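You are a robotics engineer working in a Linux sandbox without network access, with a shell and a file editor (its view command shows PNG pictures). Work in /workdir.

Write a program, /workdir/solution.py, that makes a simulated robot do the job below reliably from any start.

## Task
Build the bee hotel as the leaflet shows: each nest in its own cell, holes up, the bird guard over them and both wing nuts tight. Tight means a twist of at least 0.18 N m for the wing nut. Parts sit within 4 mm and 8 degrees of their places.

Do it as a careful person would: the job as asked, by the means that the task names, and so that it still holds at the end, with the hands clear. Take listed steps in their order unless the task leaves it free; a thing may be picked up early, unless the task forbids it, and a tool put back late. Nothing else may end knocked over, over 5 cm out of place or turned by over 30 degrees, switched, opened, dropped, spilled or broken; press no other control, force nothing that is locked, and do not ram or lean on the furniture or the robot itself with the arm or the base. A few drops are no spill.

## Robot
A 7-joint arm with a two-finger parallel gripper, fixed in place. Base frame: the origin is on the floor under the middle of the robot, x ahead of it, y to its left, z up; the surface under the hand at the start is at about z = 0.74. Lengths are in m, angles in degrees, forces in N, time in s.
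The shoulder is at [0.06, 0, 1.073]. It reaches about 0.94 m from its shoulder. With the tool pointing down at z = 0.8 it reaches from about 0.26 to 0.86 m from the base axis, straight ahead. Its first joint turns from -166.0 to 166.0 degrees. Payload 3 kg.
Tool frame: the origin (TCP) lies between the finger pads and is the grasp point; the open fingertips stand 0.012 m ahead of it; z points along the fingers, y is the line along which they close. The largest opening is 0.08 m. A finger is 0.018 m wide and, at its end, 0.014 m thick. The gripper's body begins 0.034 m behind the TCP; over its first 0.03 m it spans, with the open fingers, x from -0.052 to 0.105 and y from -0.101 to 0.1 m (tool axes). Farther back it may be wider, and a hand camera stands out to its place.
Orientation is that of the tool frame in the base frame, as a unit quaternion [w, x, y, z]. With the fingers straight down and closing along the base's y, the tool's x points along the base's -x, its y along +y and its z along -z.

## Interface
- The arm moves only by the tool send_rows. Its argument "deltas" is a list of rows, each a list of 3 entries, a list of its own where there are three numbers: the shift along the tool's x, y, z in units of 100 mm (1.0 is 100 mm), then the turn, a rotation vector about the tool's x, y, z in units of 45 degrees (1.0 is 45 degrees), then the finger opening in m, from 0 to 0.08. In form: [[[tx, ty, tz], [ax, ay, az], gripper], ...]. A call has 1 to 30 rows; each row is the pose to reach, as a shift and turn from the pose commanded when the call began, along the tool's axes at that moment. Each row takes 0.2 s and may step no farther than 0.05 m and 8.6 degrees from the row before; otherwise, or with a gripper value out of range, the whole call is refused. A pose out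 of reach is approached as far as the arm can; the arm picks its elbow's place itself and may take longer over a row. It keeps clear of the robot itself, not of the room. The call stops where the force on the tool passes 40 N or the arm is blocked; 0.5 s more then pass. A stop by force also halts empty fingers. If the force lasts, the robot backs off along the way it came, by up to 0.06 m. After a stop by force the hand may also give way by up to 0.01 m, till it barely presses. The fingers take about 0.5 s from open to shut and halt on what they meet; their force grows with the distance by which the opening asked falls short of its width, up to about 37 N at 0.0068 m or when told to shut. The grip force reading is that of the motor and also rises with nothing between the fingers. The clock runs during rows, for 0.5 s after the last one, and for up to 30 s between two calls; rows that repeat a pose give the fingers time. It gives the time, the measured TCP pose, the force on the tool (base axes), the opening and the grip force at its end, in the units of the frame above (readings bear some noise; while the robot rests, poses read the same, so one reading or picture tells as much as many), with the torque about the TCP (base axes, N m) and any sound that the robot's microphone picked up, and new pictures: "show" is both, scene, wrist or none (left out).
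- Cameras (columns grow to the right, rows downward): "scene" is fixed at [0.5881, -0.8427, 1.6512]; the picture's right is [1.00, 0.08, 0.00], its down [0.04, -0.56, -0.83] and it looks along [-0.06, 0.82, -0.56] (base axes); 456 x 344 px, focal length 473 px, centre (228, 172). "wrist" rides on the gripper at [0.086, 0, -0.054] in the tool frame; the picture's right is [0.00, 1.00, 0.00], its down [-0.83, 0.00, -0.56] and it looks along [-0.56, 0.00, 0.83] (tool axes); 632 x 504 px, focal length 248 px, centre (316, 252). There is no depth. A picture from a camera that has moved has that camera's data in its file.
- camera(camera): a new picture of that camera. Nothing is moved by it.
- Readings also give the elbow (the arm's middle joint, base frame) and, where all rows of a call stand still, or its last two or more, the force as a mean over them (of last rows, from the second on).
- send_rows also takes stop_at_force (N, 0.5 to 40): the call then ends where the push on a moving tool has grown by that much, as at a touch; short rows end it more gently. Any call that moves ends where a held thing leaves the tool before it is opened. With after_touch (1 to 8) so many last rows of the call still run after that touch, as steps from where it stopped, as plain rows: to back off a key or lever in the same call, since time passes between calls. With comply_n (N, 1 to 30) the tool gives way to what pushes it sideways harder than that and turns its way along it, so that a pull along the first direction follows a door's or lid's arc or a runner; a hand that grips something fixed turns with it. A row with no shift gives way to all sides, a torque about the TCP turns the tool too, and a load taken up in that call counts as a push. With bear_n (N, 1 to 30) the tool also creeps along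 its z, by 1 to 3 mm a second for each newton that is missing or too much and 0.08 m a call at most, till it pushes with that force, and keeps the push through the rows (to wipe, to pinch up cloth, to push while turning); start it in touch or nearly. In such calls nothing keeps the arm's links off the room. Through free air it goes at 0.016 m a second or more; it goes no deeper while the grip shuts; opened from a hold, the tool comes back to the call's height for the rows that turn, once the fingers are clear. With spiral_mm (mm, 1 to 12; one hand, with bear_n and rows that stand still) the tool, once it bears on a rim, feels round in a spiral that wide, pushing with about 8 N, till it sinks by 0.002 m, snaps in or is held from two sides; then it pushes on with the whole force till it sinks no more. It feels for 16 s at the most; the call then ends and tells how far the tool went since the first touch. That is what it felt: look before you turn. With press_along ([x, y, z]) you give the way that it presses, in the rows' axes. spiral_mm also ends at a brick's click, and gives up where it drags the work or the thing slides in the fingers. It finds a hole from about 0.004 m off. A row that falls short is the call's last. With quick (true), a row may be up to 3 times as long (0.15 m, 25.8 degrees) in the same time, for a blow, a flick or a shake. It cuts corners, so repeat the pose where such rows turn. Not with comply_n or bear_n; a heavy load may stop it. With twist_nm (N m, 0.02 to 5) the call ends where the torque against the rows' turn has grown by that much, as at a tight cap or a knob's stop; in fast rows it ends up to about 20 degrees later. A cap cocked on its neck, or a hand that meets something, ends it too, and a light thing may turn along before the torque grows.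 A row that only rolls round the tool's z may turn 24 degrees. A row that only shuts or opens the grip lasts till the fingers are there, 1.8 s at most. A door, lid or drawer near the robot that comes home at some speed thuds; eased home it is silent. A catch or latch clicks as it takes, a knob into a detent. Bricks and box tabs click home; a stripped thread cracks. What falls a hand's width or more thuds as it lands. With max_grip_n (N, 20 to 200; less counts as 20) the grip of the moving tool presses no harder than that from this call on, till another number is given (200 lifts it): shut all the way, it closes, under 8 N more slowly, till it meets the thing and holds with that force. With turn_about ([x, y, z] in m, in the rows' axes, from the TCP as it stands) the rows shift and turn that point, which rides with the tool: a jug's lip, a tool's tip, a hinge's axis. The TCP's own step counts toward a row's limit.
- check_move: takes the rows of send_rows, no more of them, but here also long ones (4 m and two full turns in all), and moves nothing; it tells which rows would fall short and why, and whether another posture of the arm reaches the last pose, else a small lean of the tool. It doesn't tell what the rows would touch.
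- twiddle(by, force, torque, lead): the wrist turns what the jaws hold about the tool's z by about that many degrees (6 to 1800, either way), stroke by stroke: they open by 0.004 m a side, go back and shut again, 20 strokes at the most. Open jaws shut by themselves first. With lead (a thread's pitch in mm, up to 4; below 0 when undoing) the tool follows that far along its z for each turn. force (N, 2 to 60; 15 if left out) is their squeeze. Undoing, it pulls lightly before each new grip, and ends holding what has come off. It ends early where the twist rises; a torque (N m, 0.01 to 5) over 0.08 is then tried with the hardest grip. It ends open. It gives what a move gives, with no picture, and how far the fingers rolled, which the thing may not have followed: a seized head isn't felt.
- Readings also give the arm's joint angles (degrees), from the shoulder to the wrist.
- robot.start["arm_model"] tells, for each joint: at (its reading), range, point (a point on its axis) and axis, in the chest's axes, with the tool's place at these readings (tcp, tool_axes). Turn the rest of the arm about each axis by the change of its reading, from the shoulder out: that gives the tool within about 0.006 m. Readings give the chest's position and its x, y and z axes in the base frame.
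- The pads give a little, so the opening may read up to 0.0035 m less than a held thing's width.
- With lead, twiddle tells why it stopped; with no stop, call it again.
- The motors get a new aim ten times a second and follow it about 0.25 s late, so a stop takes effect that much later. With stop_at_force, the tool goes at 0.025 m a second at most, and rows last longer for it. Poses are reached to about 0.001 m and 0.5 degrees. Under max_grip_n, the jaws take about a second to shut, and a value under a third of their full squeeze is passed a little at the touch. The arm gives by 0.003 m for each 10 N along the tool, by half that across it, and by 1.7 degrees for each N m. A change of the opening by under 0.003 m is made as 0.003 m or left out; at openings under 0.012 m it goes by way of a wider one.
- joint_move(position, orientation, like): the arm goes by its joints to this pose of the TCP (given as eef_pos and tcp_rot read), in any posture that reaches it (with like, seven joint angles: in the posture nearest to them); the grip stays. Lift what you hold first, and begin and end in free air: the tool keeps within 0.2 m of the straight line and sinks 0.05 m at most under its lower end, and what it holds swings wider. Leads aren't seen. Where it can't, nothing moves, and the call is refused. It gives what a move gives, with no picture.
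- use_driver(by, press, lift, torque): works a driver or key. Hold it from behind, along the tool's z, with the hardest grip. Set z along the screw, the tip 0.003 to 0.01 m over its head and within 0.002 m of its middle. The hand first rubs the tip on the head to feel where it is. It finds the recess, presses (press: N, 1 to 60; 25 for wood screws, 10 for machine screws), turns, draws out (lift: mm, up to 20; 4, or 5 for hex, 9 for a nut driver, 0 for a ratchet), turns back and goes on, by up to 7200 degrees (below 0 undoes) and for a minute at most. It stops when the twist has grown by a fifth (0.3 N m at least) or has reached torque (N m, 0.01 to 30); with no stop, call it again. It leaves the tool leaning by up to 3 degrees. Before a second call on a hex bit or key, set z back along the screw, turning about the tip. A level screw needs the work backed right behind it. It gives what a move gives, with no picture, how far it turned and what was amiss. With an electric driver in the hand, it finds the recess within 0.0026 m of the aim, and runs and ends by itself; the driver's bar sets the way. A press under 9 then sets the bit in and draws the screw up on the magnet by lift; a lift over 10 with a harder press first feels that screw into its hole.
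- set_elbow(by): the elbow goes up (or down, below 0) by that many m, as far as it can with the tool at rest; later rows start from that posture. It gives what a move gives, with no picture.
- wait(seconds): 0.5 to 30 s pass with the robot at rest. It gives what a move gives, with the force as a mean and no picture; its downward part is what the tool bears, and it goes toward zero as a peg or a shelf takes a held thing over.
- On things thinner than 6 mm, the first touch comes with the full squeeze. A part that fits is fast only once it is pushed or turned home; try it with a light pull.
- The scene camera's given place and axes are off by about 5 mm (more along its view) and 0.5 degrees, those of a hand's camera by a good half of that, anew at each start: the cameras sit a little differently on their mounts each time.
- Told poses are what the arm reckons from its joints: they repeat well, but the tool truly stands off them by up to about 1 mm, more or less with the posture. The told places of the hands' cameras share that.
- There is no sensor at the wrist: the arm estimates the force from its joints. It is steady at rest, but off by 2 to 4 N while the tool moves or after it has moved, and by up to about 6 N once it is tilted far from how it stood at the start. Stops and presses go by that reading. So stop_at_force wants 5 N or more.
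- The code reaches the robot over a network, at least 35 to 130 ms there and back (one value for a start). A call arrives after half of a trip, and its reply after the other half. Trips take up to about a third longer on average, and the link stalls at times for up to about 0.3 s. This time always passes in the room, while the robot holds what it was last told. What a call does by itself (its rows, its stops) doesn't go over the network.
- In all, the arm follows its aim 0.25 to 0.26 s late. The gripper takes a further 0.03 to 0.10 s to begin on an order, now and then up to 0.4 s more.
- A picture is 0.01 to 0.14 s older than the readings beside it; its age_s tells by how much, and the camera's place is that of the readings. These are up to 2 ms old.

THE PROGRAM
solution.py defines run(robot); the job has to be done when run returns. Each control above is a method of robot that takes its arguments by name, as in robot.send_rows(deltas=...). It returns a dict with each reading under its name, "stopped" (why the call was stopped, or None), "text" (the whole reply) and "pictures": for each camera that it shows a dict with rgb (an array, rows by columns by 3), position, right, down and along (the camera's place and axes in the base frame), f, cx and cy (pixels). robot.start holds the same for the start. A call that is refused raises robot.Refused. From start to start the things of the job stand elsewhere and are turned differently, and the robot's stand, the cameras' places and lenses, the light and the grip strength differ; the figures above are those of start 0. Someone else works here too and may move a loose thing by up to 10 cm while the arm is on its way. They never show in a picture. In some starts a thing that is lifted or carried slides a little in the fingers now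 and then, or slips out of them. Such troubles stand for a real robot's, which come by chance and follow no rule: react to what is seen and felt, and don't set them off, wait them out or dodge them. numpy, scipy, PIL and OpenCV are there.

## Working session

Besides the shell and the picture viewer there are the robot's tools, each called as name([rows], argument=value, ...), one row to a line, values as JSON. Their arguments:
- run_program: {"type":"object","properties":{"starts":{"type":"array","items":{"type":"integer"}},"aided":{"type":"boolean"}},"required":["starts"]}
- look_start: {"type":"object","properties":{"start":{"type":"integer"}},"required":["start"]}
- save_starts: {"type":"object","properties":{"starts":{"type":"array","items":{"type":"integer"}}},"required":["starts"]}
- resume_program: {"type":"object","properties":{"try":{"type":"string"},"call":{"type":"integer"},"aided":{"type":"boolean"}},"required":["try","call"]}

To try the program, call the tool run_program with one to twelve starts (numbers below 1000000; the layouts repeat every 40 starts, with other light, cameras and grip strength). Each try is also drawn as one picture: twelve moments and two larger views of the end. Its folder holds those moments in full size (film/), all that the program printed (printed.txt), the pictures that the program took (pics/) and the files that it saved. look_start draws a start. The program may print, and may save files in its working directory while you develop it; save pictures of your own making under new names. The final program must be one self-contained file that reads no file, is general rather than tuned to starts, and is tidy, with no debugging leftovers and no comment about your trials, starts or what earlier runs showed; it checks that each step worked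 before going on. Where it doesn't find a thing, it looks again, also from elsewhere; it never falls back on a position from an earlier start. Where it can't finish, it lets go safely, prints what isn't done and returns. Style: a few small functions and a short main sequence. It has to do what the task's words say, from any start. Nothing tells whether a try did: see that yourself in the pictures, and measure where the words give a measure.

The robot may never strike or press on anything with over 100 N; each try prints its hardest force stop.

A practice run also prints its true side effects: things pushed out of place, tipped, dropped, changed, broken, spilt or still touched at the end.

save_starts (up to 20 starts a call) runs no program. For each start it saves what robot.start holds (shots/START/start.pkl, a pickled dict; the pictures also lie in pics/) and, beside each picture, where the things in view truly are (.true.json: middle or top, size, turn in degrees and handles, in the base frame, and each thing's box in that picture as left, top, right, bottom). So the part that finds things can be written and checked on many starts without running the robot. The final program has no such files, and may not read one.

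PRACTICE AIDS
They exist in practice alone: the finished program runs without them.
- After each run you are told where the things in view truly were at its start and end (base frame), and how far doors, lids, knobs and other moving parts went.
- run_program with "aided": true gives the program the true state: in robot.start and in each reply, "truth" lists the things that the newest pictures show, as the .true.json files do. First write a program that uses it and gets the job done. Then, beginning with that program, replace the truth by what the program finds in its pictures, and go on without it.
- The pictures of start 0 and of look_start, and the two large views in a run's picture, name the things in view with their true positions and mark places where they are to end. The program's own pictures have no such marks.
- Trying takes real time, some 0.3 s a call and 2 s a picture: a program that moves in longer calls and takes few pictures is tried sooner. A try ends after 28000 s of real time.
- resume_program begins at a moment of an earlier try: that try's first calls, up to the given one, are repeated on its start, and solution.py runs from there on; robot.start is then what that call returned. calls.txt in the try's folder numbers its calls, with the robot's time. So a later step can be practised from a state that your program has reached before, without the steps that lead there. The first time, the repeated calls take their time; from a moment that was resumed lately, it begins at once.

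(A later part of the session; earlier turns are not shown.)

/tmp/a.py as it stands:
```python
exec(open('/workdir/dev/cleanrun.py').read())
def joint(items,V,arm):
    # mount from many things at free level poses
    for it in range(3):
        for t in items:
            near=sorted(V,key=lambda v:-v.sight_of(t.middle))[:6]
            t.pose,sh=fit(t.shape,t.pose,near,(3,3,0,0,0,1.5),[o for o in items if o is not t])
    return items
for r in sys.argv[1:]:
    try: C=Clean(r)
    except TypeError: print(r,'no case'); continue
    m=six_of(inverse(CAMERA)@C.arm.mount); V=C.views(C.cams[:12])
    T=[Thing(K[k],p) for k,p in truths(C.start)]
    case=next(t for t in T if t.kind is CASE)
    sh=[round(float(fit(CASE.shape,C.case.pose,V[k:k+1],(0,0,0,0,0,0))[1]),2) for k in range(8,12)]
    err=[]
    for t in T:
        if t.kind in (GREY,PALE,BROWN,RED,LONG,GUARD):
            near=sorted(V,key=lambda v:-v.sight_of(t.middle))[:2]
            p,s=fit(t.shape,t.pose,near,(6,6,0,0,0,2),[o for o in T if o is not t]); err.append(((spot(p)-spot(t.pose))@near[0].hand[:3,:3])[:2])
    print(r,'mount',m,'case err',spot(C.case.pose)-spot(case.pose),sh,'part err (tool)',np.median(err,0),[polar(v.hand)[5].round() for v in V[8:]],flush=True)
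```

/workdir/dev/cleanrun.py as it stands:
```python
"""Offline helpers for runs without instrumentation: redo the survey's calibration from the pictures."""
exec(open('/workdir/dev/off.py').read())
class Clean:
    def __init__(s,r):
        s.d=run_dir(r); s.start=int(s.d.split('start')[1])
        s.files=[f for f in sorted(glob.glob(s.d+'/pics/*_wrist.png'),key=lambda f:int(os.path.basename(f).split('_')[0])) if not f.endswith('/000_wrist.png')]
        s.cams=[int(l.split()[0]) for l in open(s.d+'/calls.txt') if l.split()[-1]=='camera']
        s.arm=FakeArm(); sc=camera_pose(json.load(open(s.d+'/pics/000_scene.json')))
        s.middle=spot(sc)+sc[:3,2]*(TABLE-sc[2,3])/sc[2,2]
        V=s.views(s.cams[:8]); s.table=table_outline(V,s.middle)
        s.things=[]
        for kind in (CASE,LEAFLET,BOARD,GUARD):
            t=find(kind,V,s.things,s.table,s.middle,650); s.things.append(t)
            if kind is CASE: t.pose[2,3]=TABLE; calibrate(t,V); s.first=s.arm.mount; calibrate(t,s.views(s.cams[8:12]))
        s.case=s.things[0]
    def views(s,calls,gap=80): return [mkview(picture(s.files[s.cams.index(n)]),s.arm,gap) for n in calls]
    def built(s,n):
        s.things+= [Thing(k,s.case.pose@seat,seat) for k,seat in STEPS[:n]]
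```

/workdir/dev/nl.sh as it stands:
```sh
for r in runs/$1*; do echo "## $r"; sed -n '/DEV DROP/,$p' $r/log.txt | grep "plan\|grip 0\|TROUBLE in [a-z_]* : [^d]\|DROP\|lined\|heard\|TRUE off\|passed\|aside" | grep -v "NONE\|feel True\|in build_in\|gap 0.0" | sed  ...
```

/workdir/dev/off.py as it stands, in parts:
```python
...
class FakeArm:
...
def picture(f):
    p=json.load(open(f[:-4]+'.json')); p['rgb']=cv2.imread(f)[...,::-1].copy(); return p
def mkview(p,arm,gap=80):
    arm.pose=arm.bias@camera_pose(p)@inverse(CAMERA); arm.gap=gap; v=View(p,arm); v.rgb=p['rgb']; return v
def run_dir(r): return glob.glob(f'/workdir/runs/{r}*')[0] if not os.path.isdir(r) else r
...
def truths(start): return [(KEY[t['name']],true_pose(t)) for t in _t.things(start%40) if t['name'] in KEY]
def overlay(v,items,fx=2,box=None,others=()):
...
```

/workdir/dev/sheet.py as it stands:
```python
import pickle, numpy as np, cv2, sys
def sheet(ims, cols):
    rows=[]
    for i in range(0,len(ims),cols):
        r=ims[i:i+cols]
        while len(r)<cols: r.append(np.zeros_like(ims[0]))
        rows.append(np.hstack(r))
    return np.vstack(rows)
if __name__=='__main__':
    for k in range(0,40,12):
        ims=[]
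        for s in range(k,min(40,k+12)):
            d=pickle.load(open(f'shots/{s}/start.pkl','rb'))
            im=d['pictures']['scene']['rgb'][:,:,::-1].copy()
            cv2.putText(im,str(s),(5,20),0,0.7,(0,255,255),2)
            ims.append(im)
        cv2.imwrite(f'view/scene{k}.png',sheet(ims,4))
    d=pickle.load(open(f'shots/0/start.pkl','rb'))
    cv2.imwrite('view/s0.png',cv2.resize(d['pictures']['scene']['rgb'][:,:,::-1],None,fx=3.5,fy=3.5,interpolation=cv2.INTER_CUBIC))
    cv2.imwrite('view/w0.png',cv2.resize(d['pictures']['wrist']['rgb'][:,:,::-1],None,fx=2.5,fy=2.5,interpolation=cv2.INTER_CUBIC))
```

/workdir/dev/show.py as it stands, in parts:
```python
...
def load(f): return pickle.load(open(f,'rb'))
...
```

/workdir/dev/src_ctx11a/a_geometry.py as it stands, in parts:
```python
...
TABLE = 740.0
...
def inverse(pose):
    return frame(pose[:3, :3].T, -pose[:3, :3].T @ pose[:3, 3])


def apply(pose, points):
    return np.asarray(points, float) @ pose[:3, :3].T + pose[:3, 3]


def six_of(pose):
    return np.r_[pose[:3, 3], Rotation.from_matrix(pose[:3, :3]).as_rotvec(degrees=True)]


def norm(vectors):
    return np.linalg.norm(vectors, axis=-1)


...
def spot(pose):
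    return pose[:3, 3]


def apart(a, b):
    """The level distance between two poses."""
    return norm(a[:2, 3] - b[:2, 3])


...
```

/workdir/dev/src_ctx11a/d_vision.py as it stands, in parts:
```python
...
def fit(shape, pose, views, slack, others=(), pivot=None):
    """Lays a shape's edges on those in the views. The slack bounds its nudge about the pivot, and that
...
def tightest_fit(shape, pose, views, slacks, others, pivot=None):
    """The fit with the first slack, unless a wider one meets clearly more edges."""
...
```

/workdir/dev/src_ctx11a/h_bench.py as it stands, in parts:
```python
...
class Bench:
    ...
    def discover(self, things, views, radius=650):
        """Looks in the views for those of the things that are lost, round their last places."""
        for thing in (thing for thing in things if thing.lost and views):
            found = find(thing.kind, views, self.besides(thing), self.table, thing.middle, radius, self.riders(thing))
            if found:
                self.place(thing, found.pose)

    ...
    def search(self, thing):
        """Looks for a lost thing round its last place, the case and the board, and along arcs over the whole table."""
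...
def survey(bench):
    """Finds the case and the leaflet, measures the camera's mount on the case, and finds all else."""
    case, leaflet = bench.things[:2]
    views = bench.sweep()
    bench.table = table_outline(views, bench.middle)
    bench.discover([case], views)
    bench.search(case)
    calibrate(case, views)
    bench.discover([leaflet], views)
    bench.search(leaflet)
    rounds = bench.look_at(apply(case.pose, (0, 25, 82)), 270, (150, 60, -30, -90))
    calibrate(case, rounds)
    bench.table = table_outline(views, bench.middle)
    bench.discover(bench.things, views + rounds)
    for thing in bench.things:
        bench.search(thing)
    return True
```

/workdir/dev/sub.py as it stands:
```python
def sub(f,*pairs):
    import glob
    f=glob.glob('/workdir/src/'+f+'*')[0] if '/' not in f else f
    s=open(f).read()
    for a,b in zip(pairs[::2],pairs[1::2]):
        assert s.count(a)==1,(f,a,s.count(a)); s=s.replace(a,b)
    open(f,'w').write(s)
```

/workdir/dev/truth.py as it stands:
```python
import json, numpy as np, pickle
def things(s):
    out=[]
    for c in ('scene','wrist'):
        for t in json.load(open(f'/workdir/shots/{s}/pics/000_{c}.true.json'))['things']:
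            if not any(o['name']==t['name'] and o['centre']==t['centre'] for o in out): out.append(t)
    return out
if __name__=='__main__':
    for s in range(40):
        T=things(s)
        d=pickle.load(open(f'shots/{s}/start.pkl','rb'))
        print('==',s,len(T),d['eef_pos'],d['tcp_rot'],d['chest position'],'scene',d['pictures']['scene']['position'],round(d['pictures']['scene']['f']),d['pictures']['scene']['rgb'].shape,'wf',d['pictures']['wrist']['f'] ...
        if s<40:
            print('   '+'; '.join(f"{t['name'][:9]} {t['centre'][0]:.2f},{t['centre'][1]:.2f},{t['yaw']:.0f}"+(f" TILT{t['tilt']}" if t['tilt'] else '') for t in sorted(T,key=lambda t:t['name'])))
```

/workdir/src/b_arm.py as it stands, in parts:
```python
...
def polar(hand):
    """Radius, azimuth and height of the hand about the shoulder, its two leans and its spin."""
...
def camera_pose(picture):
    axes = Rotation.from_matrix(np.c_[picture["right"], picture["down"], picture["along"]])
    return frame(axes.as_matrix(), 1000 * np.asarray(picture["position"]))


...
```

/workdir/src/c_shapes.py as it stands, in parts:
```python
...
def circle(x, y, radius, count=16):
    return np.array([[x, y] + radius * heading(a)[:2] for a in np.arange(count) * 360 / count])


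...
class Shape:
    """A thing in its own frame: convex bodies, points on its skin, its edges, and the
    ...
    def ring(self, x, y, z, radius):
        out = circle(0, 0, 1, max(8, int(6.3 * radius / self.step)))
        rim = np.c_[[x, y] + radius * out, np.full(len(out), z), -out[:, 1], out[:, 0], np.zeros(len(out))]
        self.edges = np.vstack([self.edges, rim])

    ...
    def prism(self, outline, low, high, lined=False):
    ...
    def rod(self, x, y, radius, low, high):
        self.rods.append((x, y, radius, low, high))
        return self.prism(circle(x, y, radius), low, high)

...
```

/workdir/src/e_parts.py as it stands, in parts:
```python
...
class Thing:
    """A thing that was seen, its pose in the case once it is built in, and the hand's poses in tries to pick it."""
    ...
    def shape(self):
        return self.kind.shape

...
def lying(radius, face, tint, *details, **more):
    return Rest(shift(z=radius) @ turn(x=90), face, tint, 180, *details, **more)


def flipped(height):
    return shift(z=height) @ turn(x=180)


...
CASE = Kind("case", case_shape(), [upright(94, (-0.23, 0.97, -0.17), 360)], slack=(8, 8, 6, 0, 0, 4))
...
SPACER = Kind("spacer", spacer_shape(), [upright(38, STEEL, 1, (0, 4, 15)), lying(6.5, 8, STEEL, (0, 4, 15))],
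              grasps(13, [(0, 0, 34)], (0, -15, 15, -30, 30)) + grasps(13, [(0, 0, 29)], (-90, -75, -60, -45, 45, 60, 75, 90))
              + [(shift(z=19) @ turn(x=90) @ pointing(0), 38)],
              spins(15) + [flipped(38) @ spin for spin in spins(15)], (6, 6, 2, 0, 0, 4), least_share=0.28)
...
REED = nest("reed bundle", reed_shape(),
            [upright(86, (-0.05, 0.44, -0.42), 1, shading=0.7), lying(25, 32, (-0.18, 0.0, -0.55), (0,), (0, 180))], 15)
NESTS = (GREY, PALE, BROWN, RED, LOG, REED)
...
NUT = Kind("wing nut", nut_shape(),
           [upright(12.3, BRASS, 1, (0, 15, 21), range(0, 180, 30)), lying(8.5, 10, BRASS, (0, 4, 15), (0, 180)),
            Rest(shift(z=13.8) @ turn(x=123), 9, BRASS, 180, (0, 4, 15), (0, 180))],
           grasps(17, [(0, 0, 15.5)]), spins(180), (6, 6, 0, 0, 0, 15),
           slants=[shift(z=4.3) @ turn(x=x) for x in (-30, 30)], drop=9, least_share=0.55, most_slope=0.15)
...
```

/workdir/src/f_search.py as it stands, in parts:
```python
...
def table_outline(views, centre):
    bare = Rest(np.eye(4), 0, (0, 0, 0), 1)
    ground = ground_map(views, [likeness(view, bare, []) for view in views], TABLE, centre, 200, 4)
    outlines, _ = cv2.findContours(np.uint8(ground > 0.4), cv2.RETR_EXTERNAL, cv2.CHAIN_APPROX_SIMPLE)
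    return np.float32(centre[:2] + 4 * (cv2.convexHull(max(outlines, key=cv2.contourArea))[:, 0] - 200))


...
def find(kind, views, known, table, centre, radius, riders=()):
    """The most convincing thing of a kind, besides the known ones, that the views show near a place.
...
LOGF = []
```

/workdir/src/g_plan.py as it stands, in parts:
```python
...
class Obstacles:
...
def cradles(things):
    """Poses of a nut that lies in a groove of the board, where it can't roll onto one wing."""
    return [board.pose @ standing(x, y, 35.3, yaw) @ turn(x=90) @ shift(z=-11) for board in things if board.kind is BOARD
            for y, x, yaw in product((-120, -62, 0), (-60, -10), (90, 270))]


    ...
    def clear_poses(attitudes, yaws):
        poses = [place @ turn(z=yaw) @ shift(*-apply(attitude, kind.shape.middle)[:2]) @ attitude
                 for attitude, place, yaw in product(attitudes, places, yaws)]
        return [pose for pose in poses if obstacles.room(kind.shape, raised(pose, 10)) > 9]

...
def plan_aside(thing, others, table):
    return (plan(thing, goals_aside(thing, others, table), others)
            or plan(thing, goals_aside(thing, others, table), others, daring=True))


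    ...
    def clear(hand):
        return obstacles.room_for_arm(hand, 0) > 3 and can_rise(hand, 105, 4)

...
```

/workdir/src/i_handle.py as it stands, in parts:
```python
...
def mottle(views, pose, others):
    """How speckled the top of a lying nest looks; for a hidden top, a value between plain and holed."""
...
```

```bash
cd /workdir && cat > /tmp/b.py <<'E'
exec(open('/workdir/dev/off.py').read())
for r in sys.argv[1:]:
    d=run_dir(r); arm=FakeArm(); sc=camera_pose(json.load(open(d+'/pics/000_scene.json')))
    files=[f for f in sorted(glob.glob(d+'/pics/*_wrist.png'),key=lambda f:int(os.path.basename(f).split('_')[0])) if not f.endswith('/000_wrist.png')]
    middle=spot(sc)+sc[:3,2]*(TABLE-sc[2,3])/sc[2,2]
    V=[mkview(picture(f),arm) for f in files[:8]]; table=table_outline(V,middle)
    case=next(p for k,p in truths(int(d.split('start')[1])) if k=='case')
    for c in (middle,middle+[0,35.4,0]):
        LOGF.clear(); t=find(CASE,V,[],table,c,650)
        rows=sorted(LOGF,key=lambda r:-r[3]*r[4]**2)[:2]
        print(r,bool(t),[(round(apart(r[2],case)),round(r[2][2,3]),round(r[3],2),round(float(r[4]),2)) for r in rows],end='  ')
    print(flush=True)
E
python /tmp/b.py $(ls runs | grep '^05[25]' | grep -v 052_start93); grep -h surveyed runs/04[3-8]*/log.txt | sed 's/.*mount//; s/bias.*//' | head -40 | paste - - 
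```

```text
052_start87 True [(2, 742, 0.65, 0.94), (214, 742, 0.33, 0.39)]  052_start87 True [(2, 742, 0.65, 0.94), (214, 741, 0.34, 0.4)]  
052_start88 True [(3, 741, 0.63, 0.9), (17, 741, 0.31, 0.33)]  052_start88 True [(3, 741, 0.62, 0.9), (20, 742, 0.29, 0.32)]  
052_start89 True [(5, 741, 0.61, 0.7), (12, 742, 0.26, 0.34)]  052_start89 True [(5, 741, 0.6, 0.7), (20, 740, 0.29, 0.32)]  
052_start90 True [(1, 733, 0.59, 0.91), (24, 735, 0.26, 0.36)]  052_start90 True [(1, 733, 0.58, 0.91), (22, 732, 0.26, 0.37)]  
052_start91 True [(1, 735, 0.57, 0.95), (10, 735, 0.26, 0.31)]  052_start91 True [(1, 735, 0.57, 0.95), (10, 735, 0.26, 0.32)]  
052_start92 True [(2, 737, 0.55, 0.93), (21, 737, 0.26, 0.33)]  052_start92 True [(2, 737, 0.55, 0.93), (10, 738, 0.27, 0.31)]  
052_start94 True [(2, 731, 0.48, 0.96), (13, 733, 0.24, 0.42)]  052_start94 True [(2, 731, 0.48, 0.96), (22, 732, 0.24, 0.4)]  
055_start133 False [(8, 736, 0.59, 0.48), (16, 742, 0.3, 0.28)]  055_start133 True [(8, 736, 0.59, 0.49), (16, 742, 0.31, 0.29)]  
055_start173 True [(2, 738, 0.61, 0.9), (17, 737, 0.3, 0.32)]  055_start173 True [(2, 738, 0.62, 0.9), (16, 737, 0.31, 0.33)]  
055_start93 True [(4, 749, 0.48, 0.87), (19, 745, 0.23, 0.36)]  055_start93 True [(4, 749, 0.49, 0.87), (18, 744, 0.24, 0.36)]  
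055_start95 True [(4, 740, 0.58, 0.82), (15, 737, 0.26, 0.35)]  055_start95 True [(4, 740, 0.59, 0.81), (15, 738, 0.26, 0.35)]  
055_start96 True [(1, 739, 0.67, 0.89), (20, 740, 0.32, 0.3)]  055_start96 True [(1, 739, 0.69, 0.89), (16, 740, 0.27, 0.37)]  
055_start97 True [(4, 738, 0.58, 0.86), (9, 736, 0.28, 0.27)]  055_start97 True [(4, 738, 0.58, 0.86), (9, 736, 0.28, 0.26)]  
055_start98 True [(2, 732, 0.64, 0.94), (14, 732, 0.28, 0.45)]  055_start98 True [(2, 732, 0.66, 0.94), (16, 734, 0.32, 0.3)]  
055_start99 True [(3, 741, 0.65, 0.81), (13, 741, 0.31, 0.26)]  055_start99 True [(3, 741, 0.64, 0.81), (213, 741, 0.34, 0.25)]  
 [ 0.09  1.69 -2.04  0.12  0.09  0.18] 	 [ 1.86 -1.2  -2.07  0.31  0.01 -0.18] 
 [-0.99 -1.73  9.08  0.11  0.14  0.25] 	 [ 1.1   1.15 -4.7  -0.02 -0.37  0.1 ] 
 [-0.42 -1.78 -2.48  0.16  0.03 -0.02] 	 [ 0.02 -2.24  2.51  0.02  0.12  0.01] 
 [-1.19 -1.91 -3.56  0.37 -0.11 -0.15] 	 [-0.13  1.33  1.67 -0.13 -0.24 -0.25] 
 [ 0.01  1.58 -2.03  0.1   0.15 -0.01] 	 [ 1.81 -1.05 -2.08  0.34  0.01 -0.22] 
 [-0.04  1.7   1.72 -0.06 -0.28 -0.21] 	 [ 0.87  0.87  3.02 -0.05  0.19 -0.34] 
 [-0.69 -1.46 -0.29  0.16  0.04  0.18] 	 [ 0.08 -3.38  2.74  0.16  0.05 -0.05] 
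 [ 2.11 -1.82  0.52 -0.03 -0.1   0.29] 	 [ 1.34  2.88 -3.65  0.01 -0.06 -0.01] 
 [ 2.69 -1.46  4.15  0.09 -0.02 -0.03] 	 [ 3.01 -3.    2.88 -0.04 -0.39 -0.22] 
 [-0.41 -1.06 -6.47  0.15  0.02 -0.36] 	 [-2.29  1.04  2.05  0.35 -0.15  0.04] 
 [ 1.99 -2.18 -8.28  0.02  0.26 -0.29] 	 [ 2.4   2.92  3.88 -0.11  0.04  0.54] 
 [ 3.25 -2.93  2.88 -0.03 -0.45 -0.15] 	 [ 1.96 -2.15 -8.26  0.03  0.27 -0.33] 
 [-1.17 -1.17  3.92  0.    0.03  0.06] 	 [ 0.53  1.16  2.07  0.03 -0.    0.18] 
 [ 0.41  1.74 -2.02  0.13 -0.    0.28] 	 [ 1.75 -1.07 -2.02  0.33  0.04 -0.27] 
 [ 0.12 -1.14 -0.65 -0.09 -0.22 -0.06] 	 [ 1.36 -2.33 -4.79 -0.28 -0.11  0.08] 
 [-2.59  1.37 12.26  0.03 -0.24  0.28] 	 [-0.02 -1.34  0.57 -0.22  0.05 -0.25] 
 [-2.06  0.35  2.95  0.06 -0.03 -0.03] 	 [ 0.46  0.91 -0.23 -0.04 -0.32 -0.05] 
 [ 0.44  0.82 -0.19 -0.05 -0.29 -0.17] 	 [-2.01 -1.17  1.54 -0.09  0.2  -0.21] 
 [ 2.04 -0.25  2.5   0.13 -0.03  0.31] 	 [-1.28 -1.82 -0.12  0.1   0.19 -0.04] 
 [-1.49  1.58  3.57  0.58 -0.25  0.01] 	 [ 3.44  2.6  -2.69  0.41 -0.03 -0.13] 
```

```bash
cd /workdir && python - <<'E'
import sys
sys.path.insert(0,'dev')
from sub import sub
sub('h_','''    bench.discover([case], views)
    bench.search(case)
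''','''    for some in (views, *zip(views)):
        bench.discover([case], some)
    bench.search(case)
''')
s=open('/workdir/dev/cleanrun.py').read()
s=s.replace("t=find(kind,V,s.things,s.table,s.middle,650);","t=next(filter(None,(find(kind,W,s.things,s.table,s.middle,650) for W in (V,*zip(V)))));")
open('/workdir/dev/cleanrun.py','w').write(s)
E
python /tmp/a.py 055_start133 2>&1 | sed 's/np.float64//g'
cat > /tmp/c.py <<'E'
exec(open('/workdir/dev/cleanrun.py').read())
C=Clean('055_start93'); C.built(11); known=C.things
for calls,holes,close in (([310,312,314],[316,319],[321,324]),([348,350,352],[354,357],[359]),([363,365,367],[369,372],[375,378]),([431,433,435],[437,440],[443,446]),([482,484,486],[489,492],[494]),([498,500,502],[505,508],[510,513]),([558,560,562],[565,568],[570,573])):
    V=C.views(calls); t=find(REED,V,known,C.table,np.array([150,650,765.]),250)
    if not t: print(calls,None); continue
    H=C.views(holes); ends=[t.pose,t.pose@flipped(90)]; mo=[round(float(mottle(H,e,known)),3) for e in ends]
    e=ends[np.argmax(mo)]; e2,s=tightest_fit(REED.shape,e,H,[(5,5,0,0,0,4)],known)
    print(calls,t.middle,'axis',t.pose[:3,2],'mottle',mo,'refit',apply(e2,REED.shape.middle),round(s,2))
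    for v in C.views(close):
        p,s=fit(REED.shape,e2,[v],(5,5,0,0,0,4),known); print('      close',round(s,2),apply(p,REED.shape.middle))
ims=[overlay(v,[(REED.shape,fit(REED.shape,e2,[v],(5,5,0,0,0,4),known)[0])],2,(160,230)) for v in C.views([565,568,570,573])]
cv2.imwrite('/workdir/view/a.png',np.hstack(ims))
E
python /tmp/c.py
```

```text
055_start133 mount [-2.43 -3.4  -4.84  0.43 -0.01 -0.24] case err [-0.09 -0.05  0.5 ] [0.93, 0.95, 0.96, 0.97] part err (tool) [-2.05  0.32] [(151.0), (61.0), (-31.0), (-92.0)]
[310, 312, 314] [240.1  663.66 765.  ] axis [ 0.29 -0.96 -0.  ] mottle [0.17, 0.155] refit [240.99 661.75 765.  ] 0.54
      close 0.59 [240.42 662.84 765.  ]
      close 0.48 [239.68 663.45 765.  ]
[348, 350, 352] [127.69 660.85 763.8 ] axis [ 0.99 -0.11 -0.05] mottle [0.634, 0.087] refit [127.92 661.12 763.8 ] 0.62
      close 0.6 [127.79 660.91 763.8 ]
[363, 365, 367] [127.98 660.73 765.  ] axis [ 0.99 -0.11 -0.  ] mottle [0.667, 0.094] refit [129.96 660.77 765.  ] 0.52
      close 0.58 [129.19 660.8  765.  ]
      close 0.38 [129.38 661.07 765.  ]
[431, 433, 435] [130.28 660.31 762.79] axis [ 0.99 -0.12 -0.02] mottle [0.663, 0.054] refit [130.58 660.44 762.79] 0.73
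      close 0.68 [130.08 660.56 762.79]
      close 0.78 [129.49 660.74 762.79]
[482, 484, 486] [ 58.37 659.67 765.  ] axis [-0.99  0.12 -0.  ] mottle [0.657, 0.086] refit [ 56.3  659.93 765.  ] 0.45
      close 0.54 [ 59.58 660.51 765.  ]
[498, 500, 502] [ 56.54 660.33 762.92] axis [-0.99  0.12 -0.03] mottle [0.643, 0.075] refit [ 55.83 660.54 762.92] 0.76
      close 0.62 [ 56.21 660.56 762.92]
      close 0.77 [ 55.88 660.5  762.92]
[558, 560, 562] [ 57.07 659.96 765.  ] axis [-0.99  0.12 -0.  ] mottle [0.643, 0.146] refit [ 53.96 660.57 765.  ] 0.52
      close 0.56 [ 59.63 660.43 765.  ]
      close 0.46 [ 55.74 660.3  765.  ]
```

View /workdir/view/a.png

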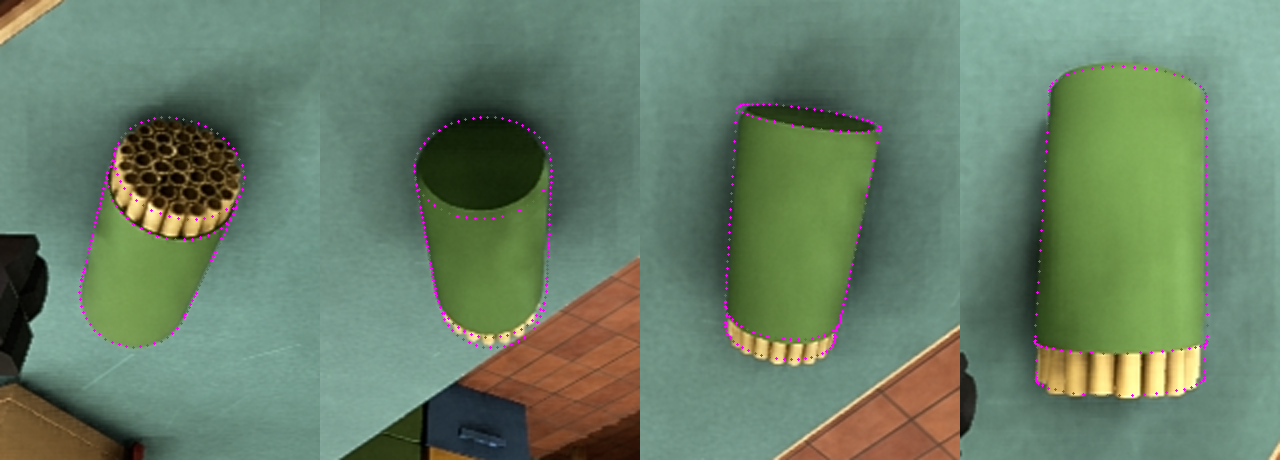

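```bash
cd /workdir && cat > /tmp/c.py <<'E'
exec(open('/workdir/dev/cleanrun.py').read())
C=Clean('055_start93'); C.built(11); known=C.things
sets=[]
for calls in ([558,560,562,565,568,570,573],[431,433,435,437,440,443,446],[363,365,367,369,372,375,378]):
    V=C.views(calls); t=find(REED,V[:3],known,C.table,np.array([150,650,765.]),250)
    e=max([t.pose,t.pose@flipped(90)],key=lambda e:mottle(V[3:5],e,known)); sets.append((e,V))
def mk(r=25,r0=25,zs=75,r1=25,zt=85,r2=24.2,z0=0):
    s=Shape(3).rod(0,0,r,z0,zs).rod(0,0,r2,zs,zt).prism(circle(0,0,14),zt,90)
    for z,q in ((z0,r0),(zs,r1),(zt,r2)): s.ring(0,0,z,q)
    return s
def score(**k):
    s=mk(**k); out=[]
    for e,V in sets:
        p,sh=fit(s,e,V,(3,3,3,3,3,3)); out.append((sh,apply(p,s.middle)[2],p[2,2]))
    return np.mean(out,0)
best=dict(r=25,r0=25,zs=75,r1=25,zt=85,r2=24.2); print(score(**best))
for rnd in range(2):
    for key,vals in (('r',(23,23.5,24,24.5,25)),('r0',(22,22.5,23,23.5,24,25)),('r1',(23.5,24,24.5,25)),('zs',(74,75,76)),('zt',(84,85,86,87)),('r2',(22.5,23,23.5,24.2))):
        res=[(score(**{**best,key:v}),v) for v in vals]
        best[key]=max(res,key=lambda r:r[0][0])[1]; print(key,[(v,round(float(s[0]),2)) for s,v in res],flush=True)
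print(best,score(**best))
E
python /tmp/c.py; grep -h -A8 'plan reed' runs/04[78]*/log.txt | grep 'grip 0' | awk '{print $5}' | sort -n | tr '\n' ' '
```

```text
[  0.68 762.74  -0.02]
r [(23, 0.45), (23.5, 0.49), (24, 0.56), (24.5, 0.67), (25, 0.68)]
r0 [(22, 0.67), (22.5, 0.66), (23, 0.66), (23.5, 0.65), (24, 0.66), (25, 0.68)]
r1 [(23.5, 0.67), (24, 0.67), (24.5, 0.68), (25, 0.68)]
zs [(74, 0.67), (75, 0.68), (76, 0.65)]
zt [(84, 0.66), (85, 0.68), (86, 0.68), (87, 0.65)]
r2 [(22.5, 0.66), (23, 0.66), (23.5, 0.68), (24.2, 0.68)]
r [(23, 0.45), (23.5, 0.49), (24, 0.56), (24.5, 0.67), (25, 0.68)]
r0 [(22, 0.67), (22.5, 0.66), (23, 0.66), (23.5, 0.65), (24, 0.66), (25, 0.68)]
r1 [(23.5, 0.67), (24, 0.67), (24.5, 0.68), (25, 0.68)]
zs [(74, 0.67), (75, 0.68), (76, 0.65)]
zt [(84, 0.66), (85, 0.68), (86, 0.68), (87, 0.65)]
r2 [(22.5, 0.66), (23, 0.66), (23.5, 0.68), (24.2, 0.68)]
{'r': 25, 'r0': 25, 'zs': 75, 'r1': 25, 'zt': 85, 'r2': 24.2} [  0.68 762.74  -0.02]
45.8 46.3 46.4 46.4 46.4 46.5 46.6 46.6 46.7 46.7 46.7 46.7 46.8 46.8 46.8 46.9 47.0 47.1 47.2 47.2 47.3 47.3 47.3 47.3 47.5 47.5 47.5 47.5 47.5 47.6 
```

```bash
cd /workdir && python - <<'E'
import sys
sys.path.insert(0,'dev')
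from sub import sub
sub('e_','lying(25, 32, (-0.18, 0.0, -0.55), (0,), (0, 180))','lying(23, 32, (-0.18, 0.0, -0.55), (0,), (0, 180))')
sub('h_','if thing.kind in (SPACER, NUT) else TABLE\n','if thing.kind in (SPACER, NUT) else TABLE - 2 * (thing.kind is REED)\n')
sub('f_','tangents - seen * tangents[..., 2:] / seen[..., 2:]','tangents * seen[..., 2:] - seen * tangents[..., 2:]')
sub('g_','''    goals = cradles(others) if kind is NUT else clear_poses(attitudes, (0, 180, 30, 210, -30, 150))
''','''    yaws = np.array([0, 180, 30, 210, -30, 150]) + 180 * (kind in NESTS)
    goals = cradles(others) if kind is NUT else clear_poses(attitudes, yaws)
    goals = [goal for goal in goals if apart(goal, thing.pose) > 60 or norm(six_of(inverse(goal) @ thing.pose)[3:5]) > 20]
''')
E
cat > /tmp/c.py <<'E'
exec(open('/workdir/dev/cleanrun.py').read())
C=Clean('055_start93'); C.built(11); known=C.things
for calls,holes,close in (([310,312,314],[316,319],[321,324]),([363,365,367],[369,372],[375,378]),([482,484,486],[489,492],[494]),([558,560,562],[565,568],[570,573])):
    V=C.views(calls); t=find(REED,V,known,C.table,np.array([150,650,765.]),250)
    H=C.views(holes); ends=[t.pose,t.pose@flipped(90)]; mo=[round(float(mottle(H,e,known)),3) for e in ends]
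    e=ends[np.argmax(mo)]; e2,s=tightest_fit(REED.shape,e,H,[(5,5,0,0,0,4)],known)
    print(calls,t.middle,'axis',t.pose[:3,2],'mottle',mo,'refit',apply(e2,REED.shape.middle),round(s,2),[round(float(fit(REED.shape,e2,[v],(5,5,0,0,0,4),known)[1]),2) for v in C.views(close)])
    r=plan_aside(Thing(REED,e2),known,C.table)
    print('    ->',r and (polar(e2@r[0][0]).round(0),spot(r[0][1]).round(0),'goal',polar(r[1])[:2].round(0),r[1][:3,2]))
E
python /tmp/c.py; for f in runs/04[3-8]*/log.txt runs/05*/log.txt; do n=$(grep -c "out of reach, app" $f); [ $n -gt 0 ] && echo "$f $n $(grep -m1 'out of reach, app' $f | sed 's/ft_force[^;]*;//; s/opening[^;]*;//; s/out of reach, approached as far as the arm can//' | cut -c1-230)"; done; awk '$4=="joint_move"||$4=="set_elbow"{printf "%s:%s:%s ", $1,$2,$4}' runs/055_start99/calls.txt
```

```text
[310, 312, 314] [240.09 663.31 763.  ] axis [ 0.29 -0.96  0.  ] mottle [0.17, 0.114] refit [239.96 662.48 763.  ] 0.74 [0.62, 0.64]
    -> (array([708.,  76., 763.,  -8.,  13.,  31.]), array([ 0., -0., 20.]), 'goal', array([658.,  88.]), array([0.98, 0.19, 0.  ]))
[363, 365, 367] [128.58 660.81 763.  ] axis [ 0.99 -0.11 -0.  ] mottle [0.641, 0.043] refit [127.82 661.14 763.  ] 0.75 [0.65, 0.69]
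    -> (array([665.,  81., 767.,  45.,  14., -93.]), array([-4., -1., 85.]), 'goal', array([670.,  84.]), array([0., 0., 1.]))
[482, 484, 486] [ 56.84 659.99 763.  ] axis [-0.99  0.11 -0.  ] mottle [0.633, 0.042] refit [ 57.03 660.26 763.  ] 0.77 [0.59]
    -> (array([666.,  94., 763., -44.,   8.,  80.]), array([ 0.,  0., 85.]), 'goal', array([670.,  92.]), array([0., 0., 1.]))
[558, 560, 562] [ 56.42 660.35 763.  ] axis [-0.99  0.12 -0.  ] mottle [0.63, 0.065] refit [ 57.19 660.49 763.  ] 0.76 [0.61, 0.65]
    -> (array([667.,  94., 763., -44.,   8.,  80.]), array([ 0., -0., 85.]), 'goal', array([670.,  92.]), array([0., 0., 1.]))
runs/043_start58/log.txt 2 [607]   CALL send_rows {'twist_nm': 0.35} | eef_pos: [0.5016, 0.4564, 0.8971] ;   j: [163.7, -81.9, -91.7, 102.3, -82.6, 86.5, 118.7] ; : row 15 (row 15: joint 1, 7 at its end (1 is at the shoulder); short by 0.001 m and 6.0 degre
runs/044_start69/log.txt 2 [294]   CALL send_rows {} | eef_pos: [0.378, 0.2019, 1.0005] ;   j: [163.6, 36.3, -130.8, 153.5, 32.3, 56.5, 7.2] ; : row 15 (row 15: the arm would meet the robot's body; short by 0.002 m and 7.0 degrees)
runs/047_start77/log.txt 1 [316]   CALL send_rows {} | eef_pos: [0.419, 0.5113, 1.0474] ;   j: [163.8, -48.9, -89.9, 112.4, -70.0, 69.4, -105.0] ; : row 5 (row 5: joint 1 at its end (1 is at the shoulder); short by 0.03 m and 3.0 degrees)
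runs/050_start12/log.txt 1 [125]   CALL send_rows {} | eef_pos: [0.2407, 0.4819, 1.047] ;   j: [163.7, -32.0, -89.7, 117.6, -16.4, 73.0, 66.9] ; : row 4 (row 4: joint 1 at its end (1 is at the shoulder); short by 0.004 m and 1.0 degrees)
runs/051_start2/log.txt 1 [370]   CALL set_elbow {'by': np.float64(0.05231648363212594)} | eef_pos: [0.673, 0.2699, 0.859] ;   j: [162.2, -50.9, -140.5, 93.1, 17.6, 55.1, 66.7] ; : row 1
runs/051_start6/log.txt 1 [272]   CALL send_rows {} | eef_pos: [0.4268, 0.4696, 0.9161] ;   j: [163.7, -75.2, -92.0, 111.1, -76.9, 82.6, -34.7] ; : row 10 (row 10: joint 1 at its end (1 is at the shoulder); short by 0.039 m and 1.0 degrees)
runs/054_start93/log.txt 8 [1]   CALL send_rows {} | eef_pos: [-0.1579, 0.4342, 1.0529] ;   j: [145.4, -9.3, -24.8, 130.8, -15.7, 60.5, 22.0] ; : row 16 (row 16: the arm would meet the robot's body; short by 0.007 m and 7.0 degrees)
393:647.9:joint_move 539:931.8:joint_move 687:1227.2:joint_move 835:1510.1:joint_move 981:1792.3:joint_move 1127:2080.3:joint_move 1273:2371.7:joint_move 1419:2660.7:joint_move 
```

```bash
cd /workdir; ls; wc -l src/*.py; cat src/h_bench.py
```

```text
__pycache__
data
dev
pics
runs
shots
solution.py
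src
start0
view
  100 src/a_geometry.py
  144 src/b_arm.py
  223 src/c_shapes.py
  150 src/d_vision.py
  145 src/e_parts.py
  179 src/f_search.py
  217 src/g_plan.py
  166 src/h_bench.py
  308 src/i_handle.py
   29 src/j_main.py
 1661 total
# ---------------------------------------------------------------- the bench

class Bench:
    """The arm, the things that it knows of, and the one that it holds."""

    def __init__(self, robot, kinds):
        scene = camera_pose(robot.start["pictures"]["scene"])
        self.middle = spot(scene) + scene[:3, 2] * (TABLE - scene[2, 3]) / scene[2, 2]
        self.things = [Thing(kind, shift(*self.middle), lost=True) for kind in kinds]
        self.arm, self.case = Arm(robot), self.things[0]
        self.table = self.held = self.grasp = None

    def besides(self, *things):
        """The other things whose places are known."""
        return [other for other in self.things
                if other not in things and not (other if other.seat is None else self.case).lost]

    def riders(self, thing):
        return [part for part in self.things if part.seat is not None and thing is self.case]

    def travel(self, goal):
        """Goes to a pose by the first way that keeps the hand and its load clear of everything,
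        and feels its way once it is lower than the tops of the nests."""
        arm, obstacles = self.arm, Obstacles(self.besides(self.held))
        loads = [(self.held.shape, inverse(self.grasp))] if self.held else []

        def room(hand):
            return min([obstacles.room_for_arm(hand, max(arm.gap, arm.aim)),
                        *(obstacles.room(shape, hand @ pose) for shape, pose in loads)])

        def hang(hand):
            return max(hand[2, 3] - lowest(shape, hand @ pose) for shape, pose in [(hand_shape(0), np.eye(4)), *loads])

        over = raised(goal, max(0, TABLE + 97 + hang(goal) - goal[2, 3]))
        needed, leeway = min(12, 0.7 * min(room(arm.pose), room(over)) - 1.5), max(6, strain(arm.pose) + 3)
        cruise = TABLE + (110 + 35 * self.held.fallen if loads else 170) + max(hang(arm.pose), hang(goal))
        for corners in detours(arm.pose, over, cruise):
            poses = [pose for a, b in zip([arm.pose, *corners], corners) for pose in route(a, b, 15)]
            if room(goal) > 1.5 and all(strain(pose) < leeway and room(pose) > needed for pose in poses):
                arm.go(*corners)
                if lean(goal) > 25:
                    arm.raise_elbow()
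                if over[2, 3] > goal[2, 3] and not arm.feel(goal):
                    raise Trouble("the hand met something on its way down")
                return
        raise Trouble("there is no clear way for the arm")

    def look(self):
        view = self.arm.look()
        if self.held:
            self.held.pose = self.arm.pose @ inverse(self.grasp)
        return view

    def look_at(self, point, distance, spins):
        """Pictures of a point from several sides, as far as the arm gets there."""
        views = []
        for spin in spins:
            hand = viewpoint(point, distance, spin, self.besides(self.held))
            if hand is not None:
                self.travel(hand)
                views.append(self.look())
        return views

    def sweep(self, radius=570, spin=90):
        """Pictures along an arc high over the table."""
        ends = np.clip(bearing(self.middle - SHOULDER) + np.array([-56, 52]), -100, 100)
        azimuths, views = np.linspace(*ends, 8), []
        for azimuth in azimuths if polar(self.arm.pose)[1] < azimuths[4] else azimuths[::-1]:
            axes, eye = pointing(azimuth + spin, 19), SHOULDER + radius * heading(azimuth) + 52 * UP
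            self.travel(shift(*(eye - spot(axes @ CAMERA))) @ axes)
            views.append(self.look())
        return views

    def place(self, thing, pose):
        """Notes a thing's pose. The case stands on the table, and a fallen part is not sunk into what it lies on."""
        thing.pose, thing.lost = raised(pose, TABLE - pose[2, 3] if thing is self.case else 0), False
        if thing.fallen:
            floor = support(thing.middle, self.besides(thing)) if thing.kind in (SPACER, NUT) else TABLE - 2 * (thing.kind is REED)
            thing.pose = raised(pose, max(0, floor - lowest(thing.shape, pose)))
        for part in self.riders(thing):
            part.pose = thing.pose @ part.seat

    def refit(self, thing, views, across=5):
        """Brings a thing's pose up to date; tells whether the views show it about where it was."""
        slack = (across, across, 1.5 * (thing.kind is SPACER and not thing.fallen), 0, 0, 0.8 * across)
        if thing.kind is NUT:
            slack = (across, across, *((2, 6, 6) if thing.fallen else (2, 0, 0)), 2 * across)
        pose, share = tightest_fit(thing.shape, thing.pose, views, [slack, *thing.kind.upsets], self.besides(thing))
        for yaw in range(-80, 81, 20) if thing.kind is NUT and not thing.fallen and share < 0.75 else ():
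            turned, merit = fit(thing.shape, thing.pose @ turn(z=yaw), views, slack, self.besides(thing))
            if merit > share + 0.04:
                pose, share = turned, merit
        expected = not thing.lost and norm(apply(pose, thing.shape.middle) - thing.middle) < 3
        there = share > (thing.kind.least_share if expected else 0.55)
        if there:
            self.place(thing, pose)
        return there

    def expect(self, thing, views):
        if thing.seat is not None:
            self.expect(self.case, views)
        if not self.refit(thing, views):
            thing.lost, thing.seat = True, None
            raise Trouble(f"the {thing.kind.name} is not where it was")

    def discover(self, things, views, radius=650):
        """Looks in the views for those of the things that are lost, round their last places."""
        for thing in (thing for thing in things if thing.lost and views):
            found = find(thing.kind, views, self.besides(thing), self.table, thing.middle, radius, self.riders(thing))
            if found:
                self.place(thing, found.pose)

    def review(self, point):
        """Looks anew at the loose things near a point."""
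        views = self.look_at(np.r_[point[:2], TABLE + 45], 300, (-45, 45, 135))
        near = [thing for thing in self.things if thing.seat is None and thing is not self.held
                and thing.kind is not LEAFLET and norm(thing.middle[:2] - point[:2]) < 220]
        for thing in near if views else []:
            thing.lost = not self.refit(thing, views)
        self.discover(near, views, 200)

    def doubt(self, things):
        """Forgets where some things are and looks for them over the whole table."""
        views = self.sweep()
        for thing in things:
            thing.lost = True
        self.discover(things, views, 800)

    def search(self, thing):
        """Looks for a lost thing round its last place, the case and the board, and along arcs over the whole table."""
        last, board = thing.pose, next(other for other in self.things if other.kind is BOARD)
        for landmark, arc in ((thing, (570, 90)), (self.case, (480, -60)), (board, (680, 150))):
            if thing.lost:
                thing.pose = shift(*(landmark.middle - thing.middle)) @ thing.pose
                self.review(thing.middle)
            if thing.lost:
                thing.pose = last
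                self.discover([thing, *self.things], self.sweep(*arc), 800)
        if thing.lost:
            raise Trouble(f"the {thing.kind.name} is nowhere to be seen")


def calibrate(case, views):
    case.pose, _ = fit(case.shape, case.pose, views, (8, 8, 0, 0, 0, 3, 3, 3, 4, 0.5, 0.5, 0.5))


def survey(bench):
    """Finds the case and the leaflet, measures the camera's mount on the case, and finds all else."""
    case, leaflet = bench.things[:2]
    views = bench.sweep()
    bench.table = table_outline(views, bench.middle)
    for some in (views, *zip(views)):
        bench.discover([case], some)
    bench.search(case)
    calibrate(case, views)
    bench.discover([leaflet], views)
    bench.search(leaflet)
    rounds = bench.look_at(apply(case.pose, (0, 25, 82)), 270, (150, 60, -30, -90))
    calibrate(case, rounds)
    bench.table = table_outline(views, bench.middle)
    bench.discover(bench.things, views + rounds)
    for thing in bench.things:
        bench.search(thing)
    return True
```

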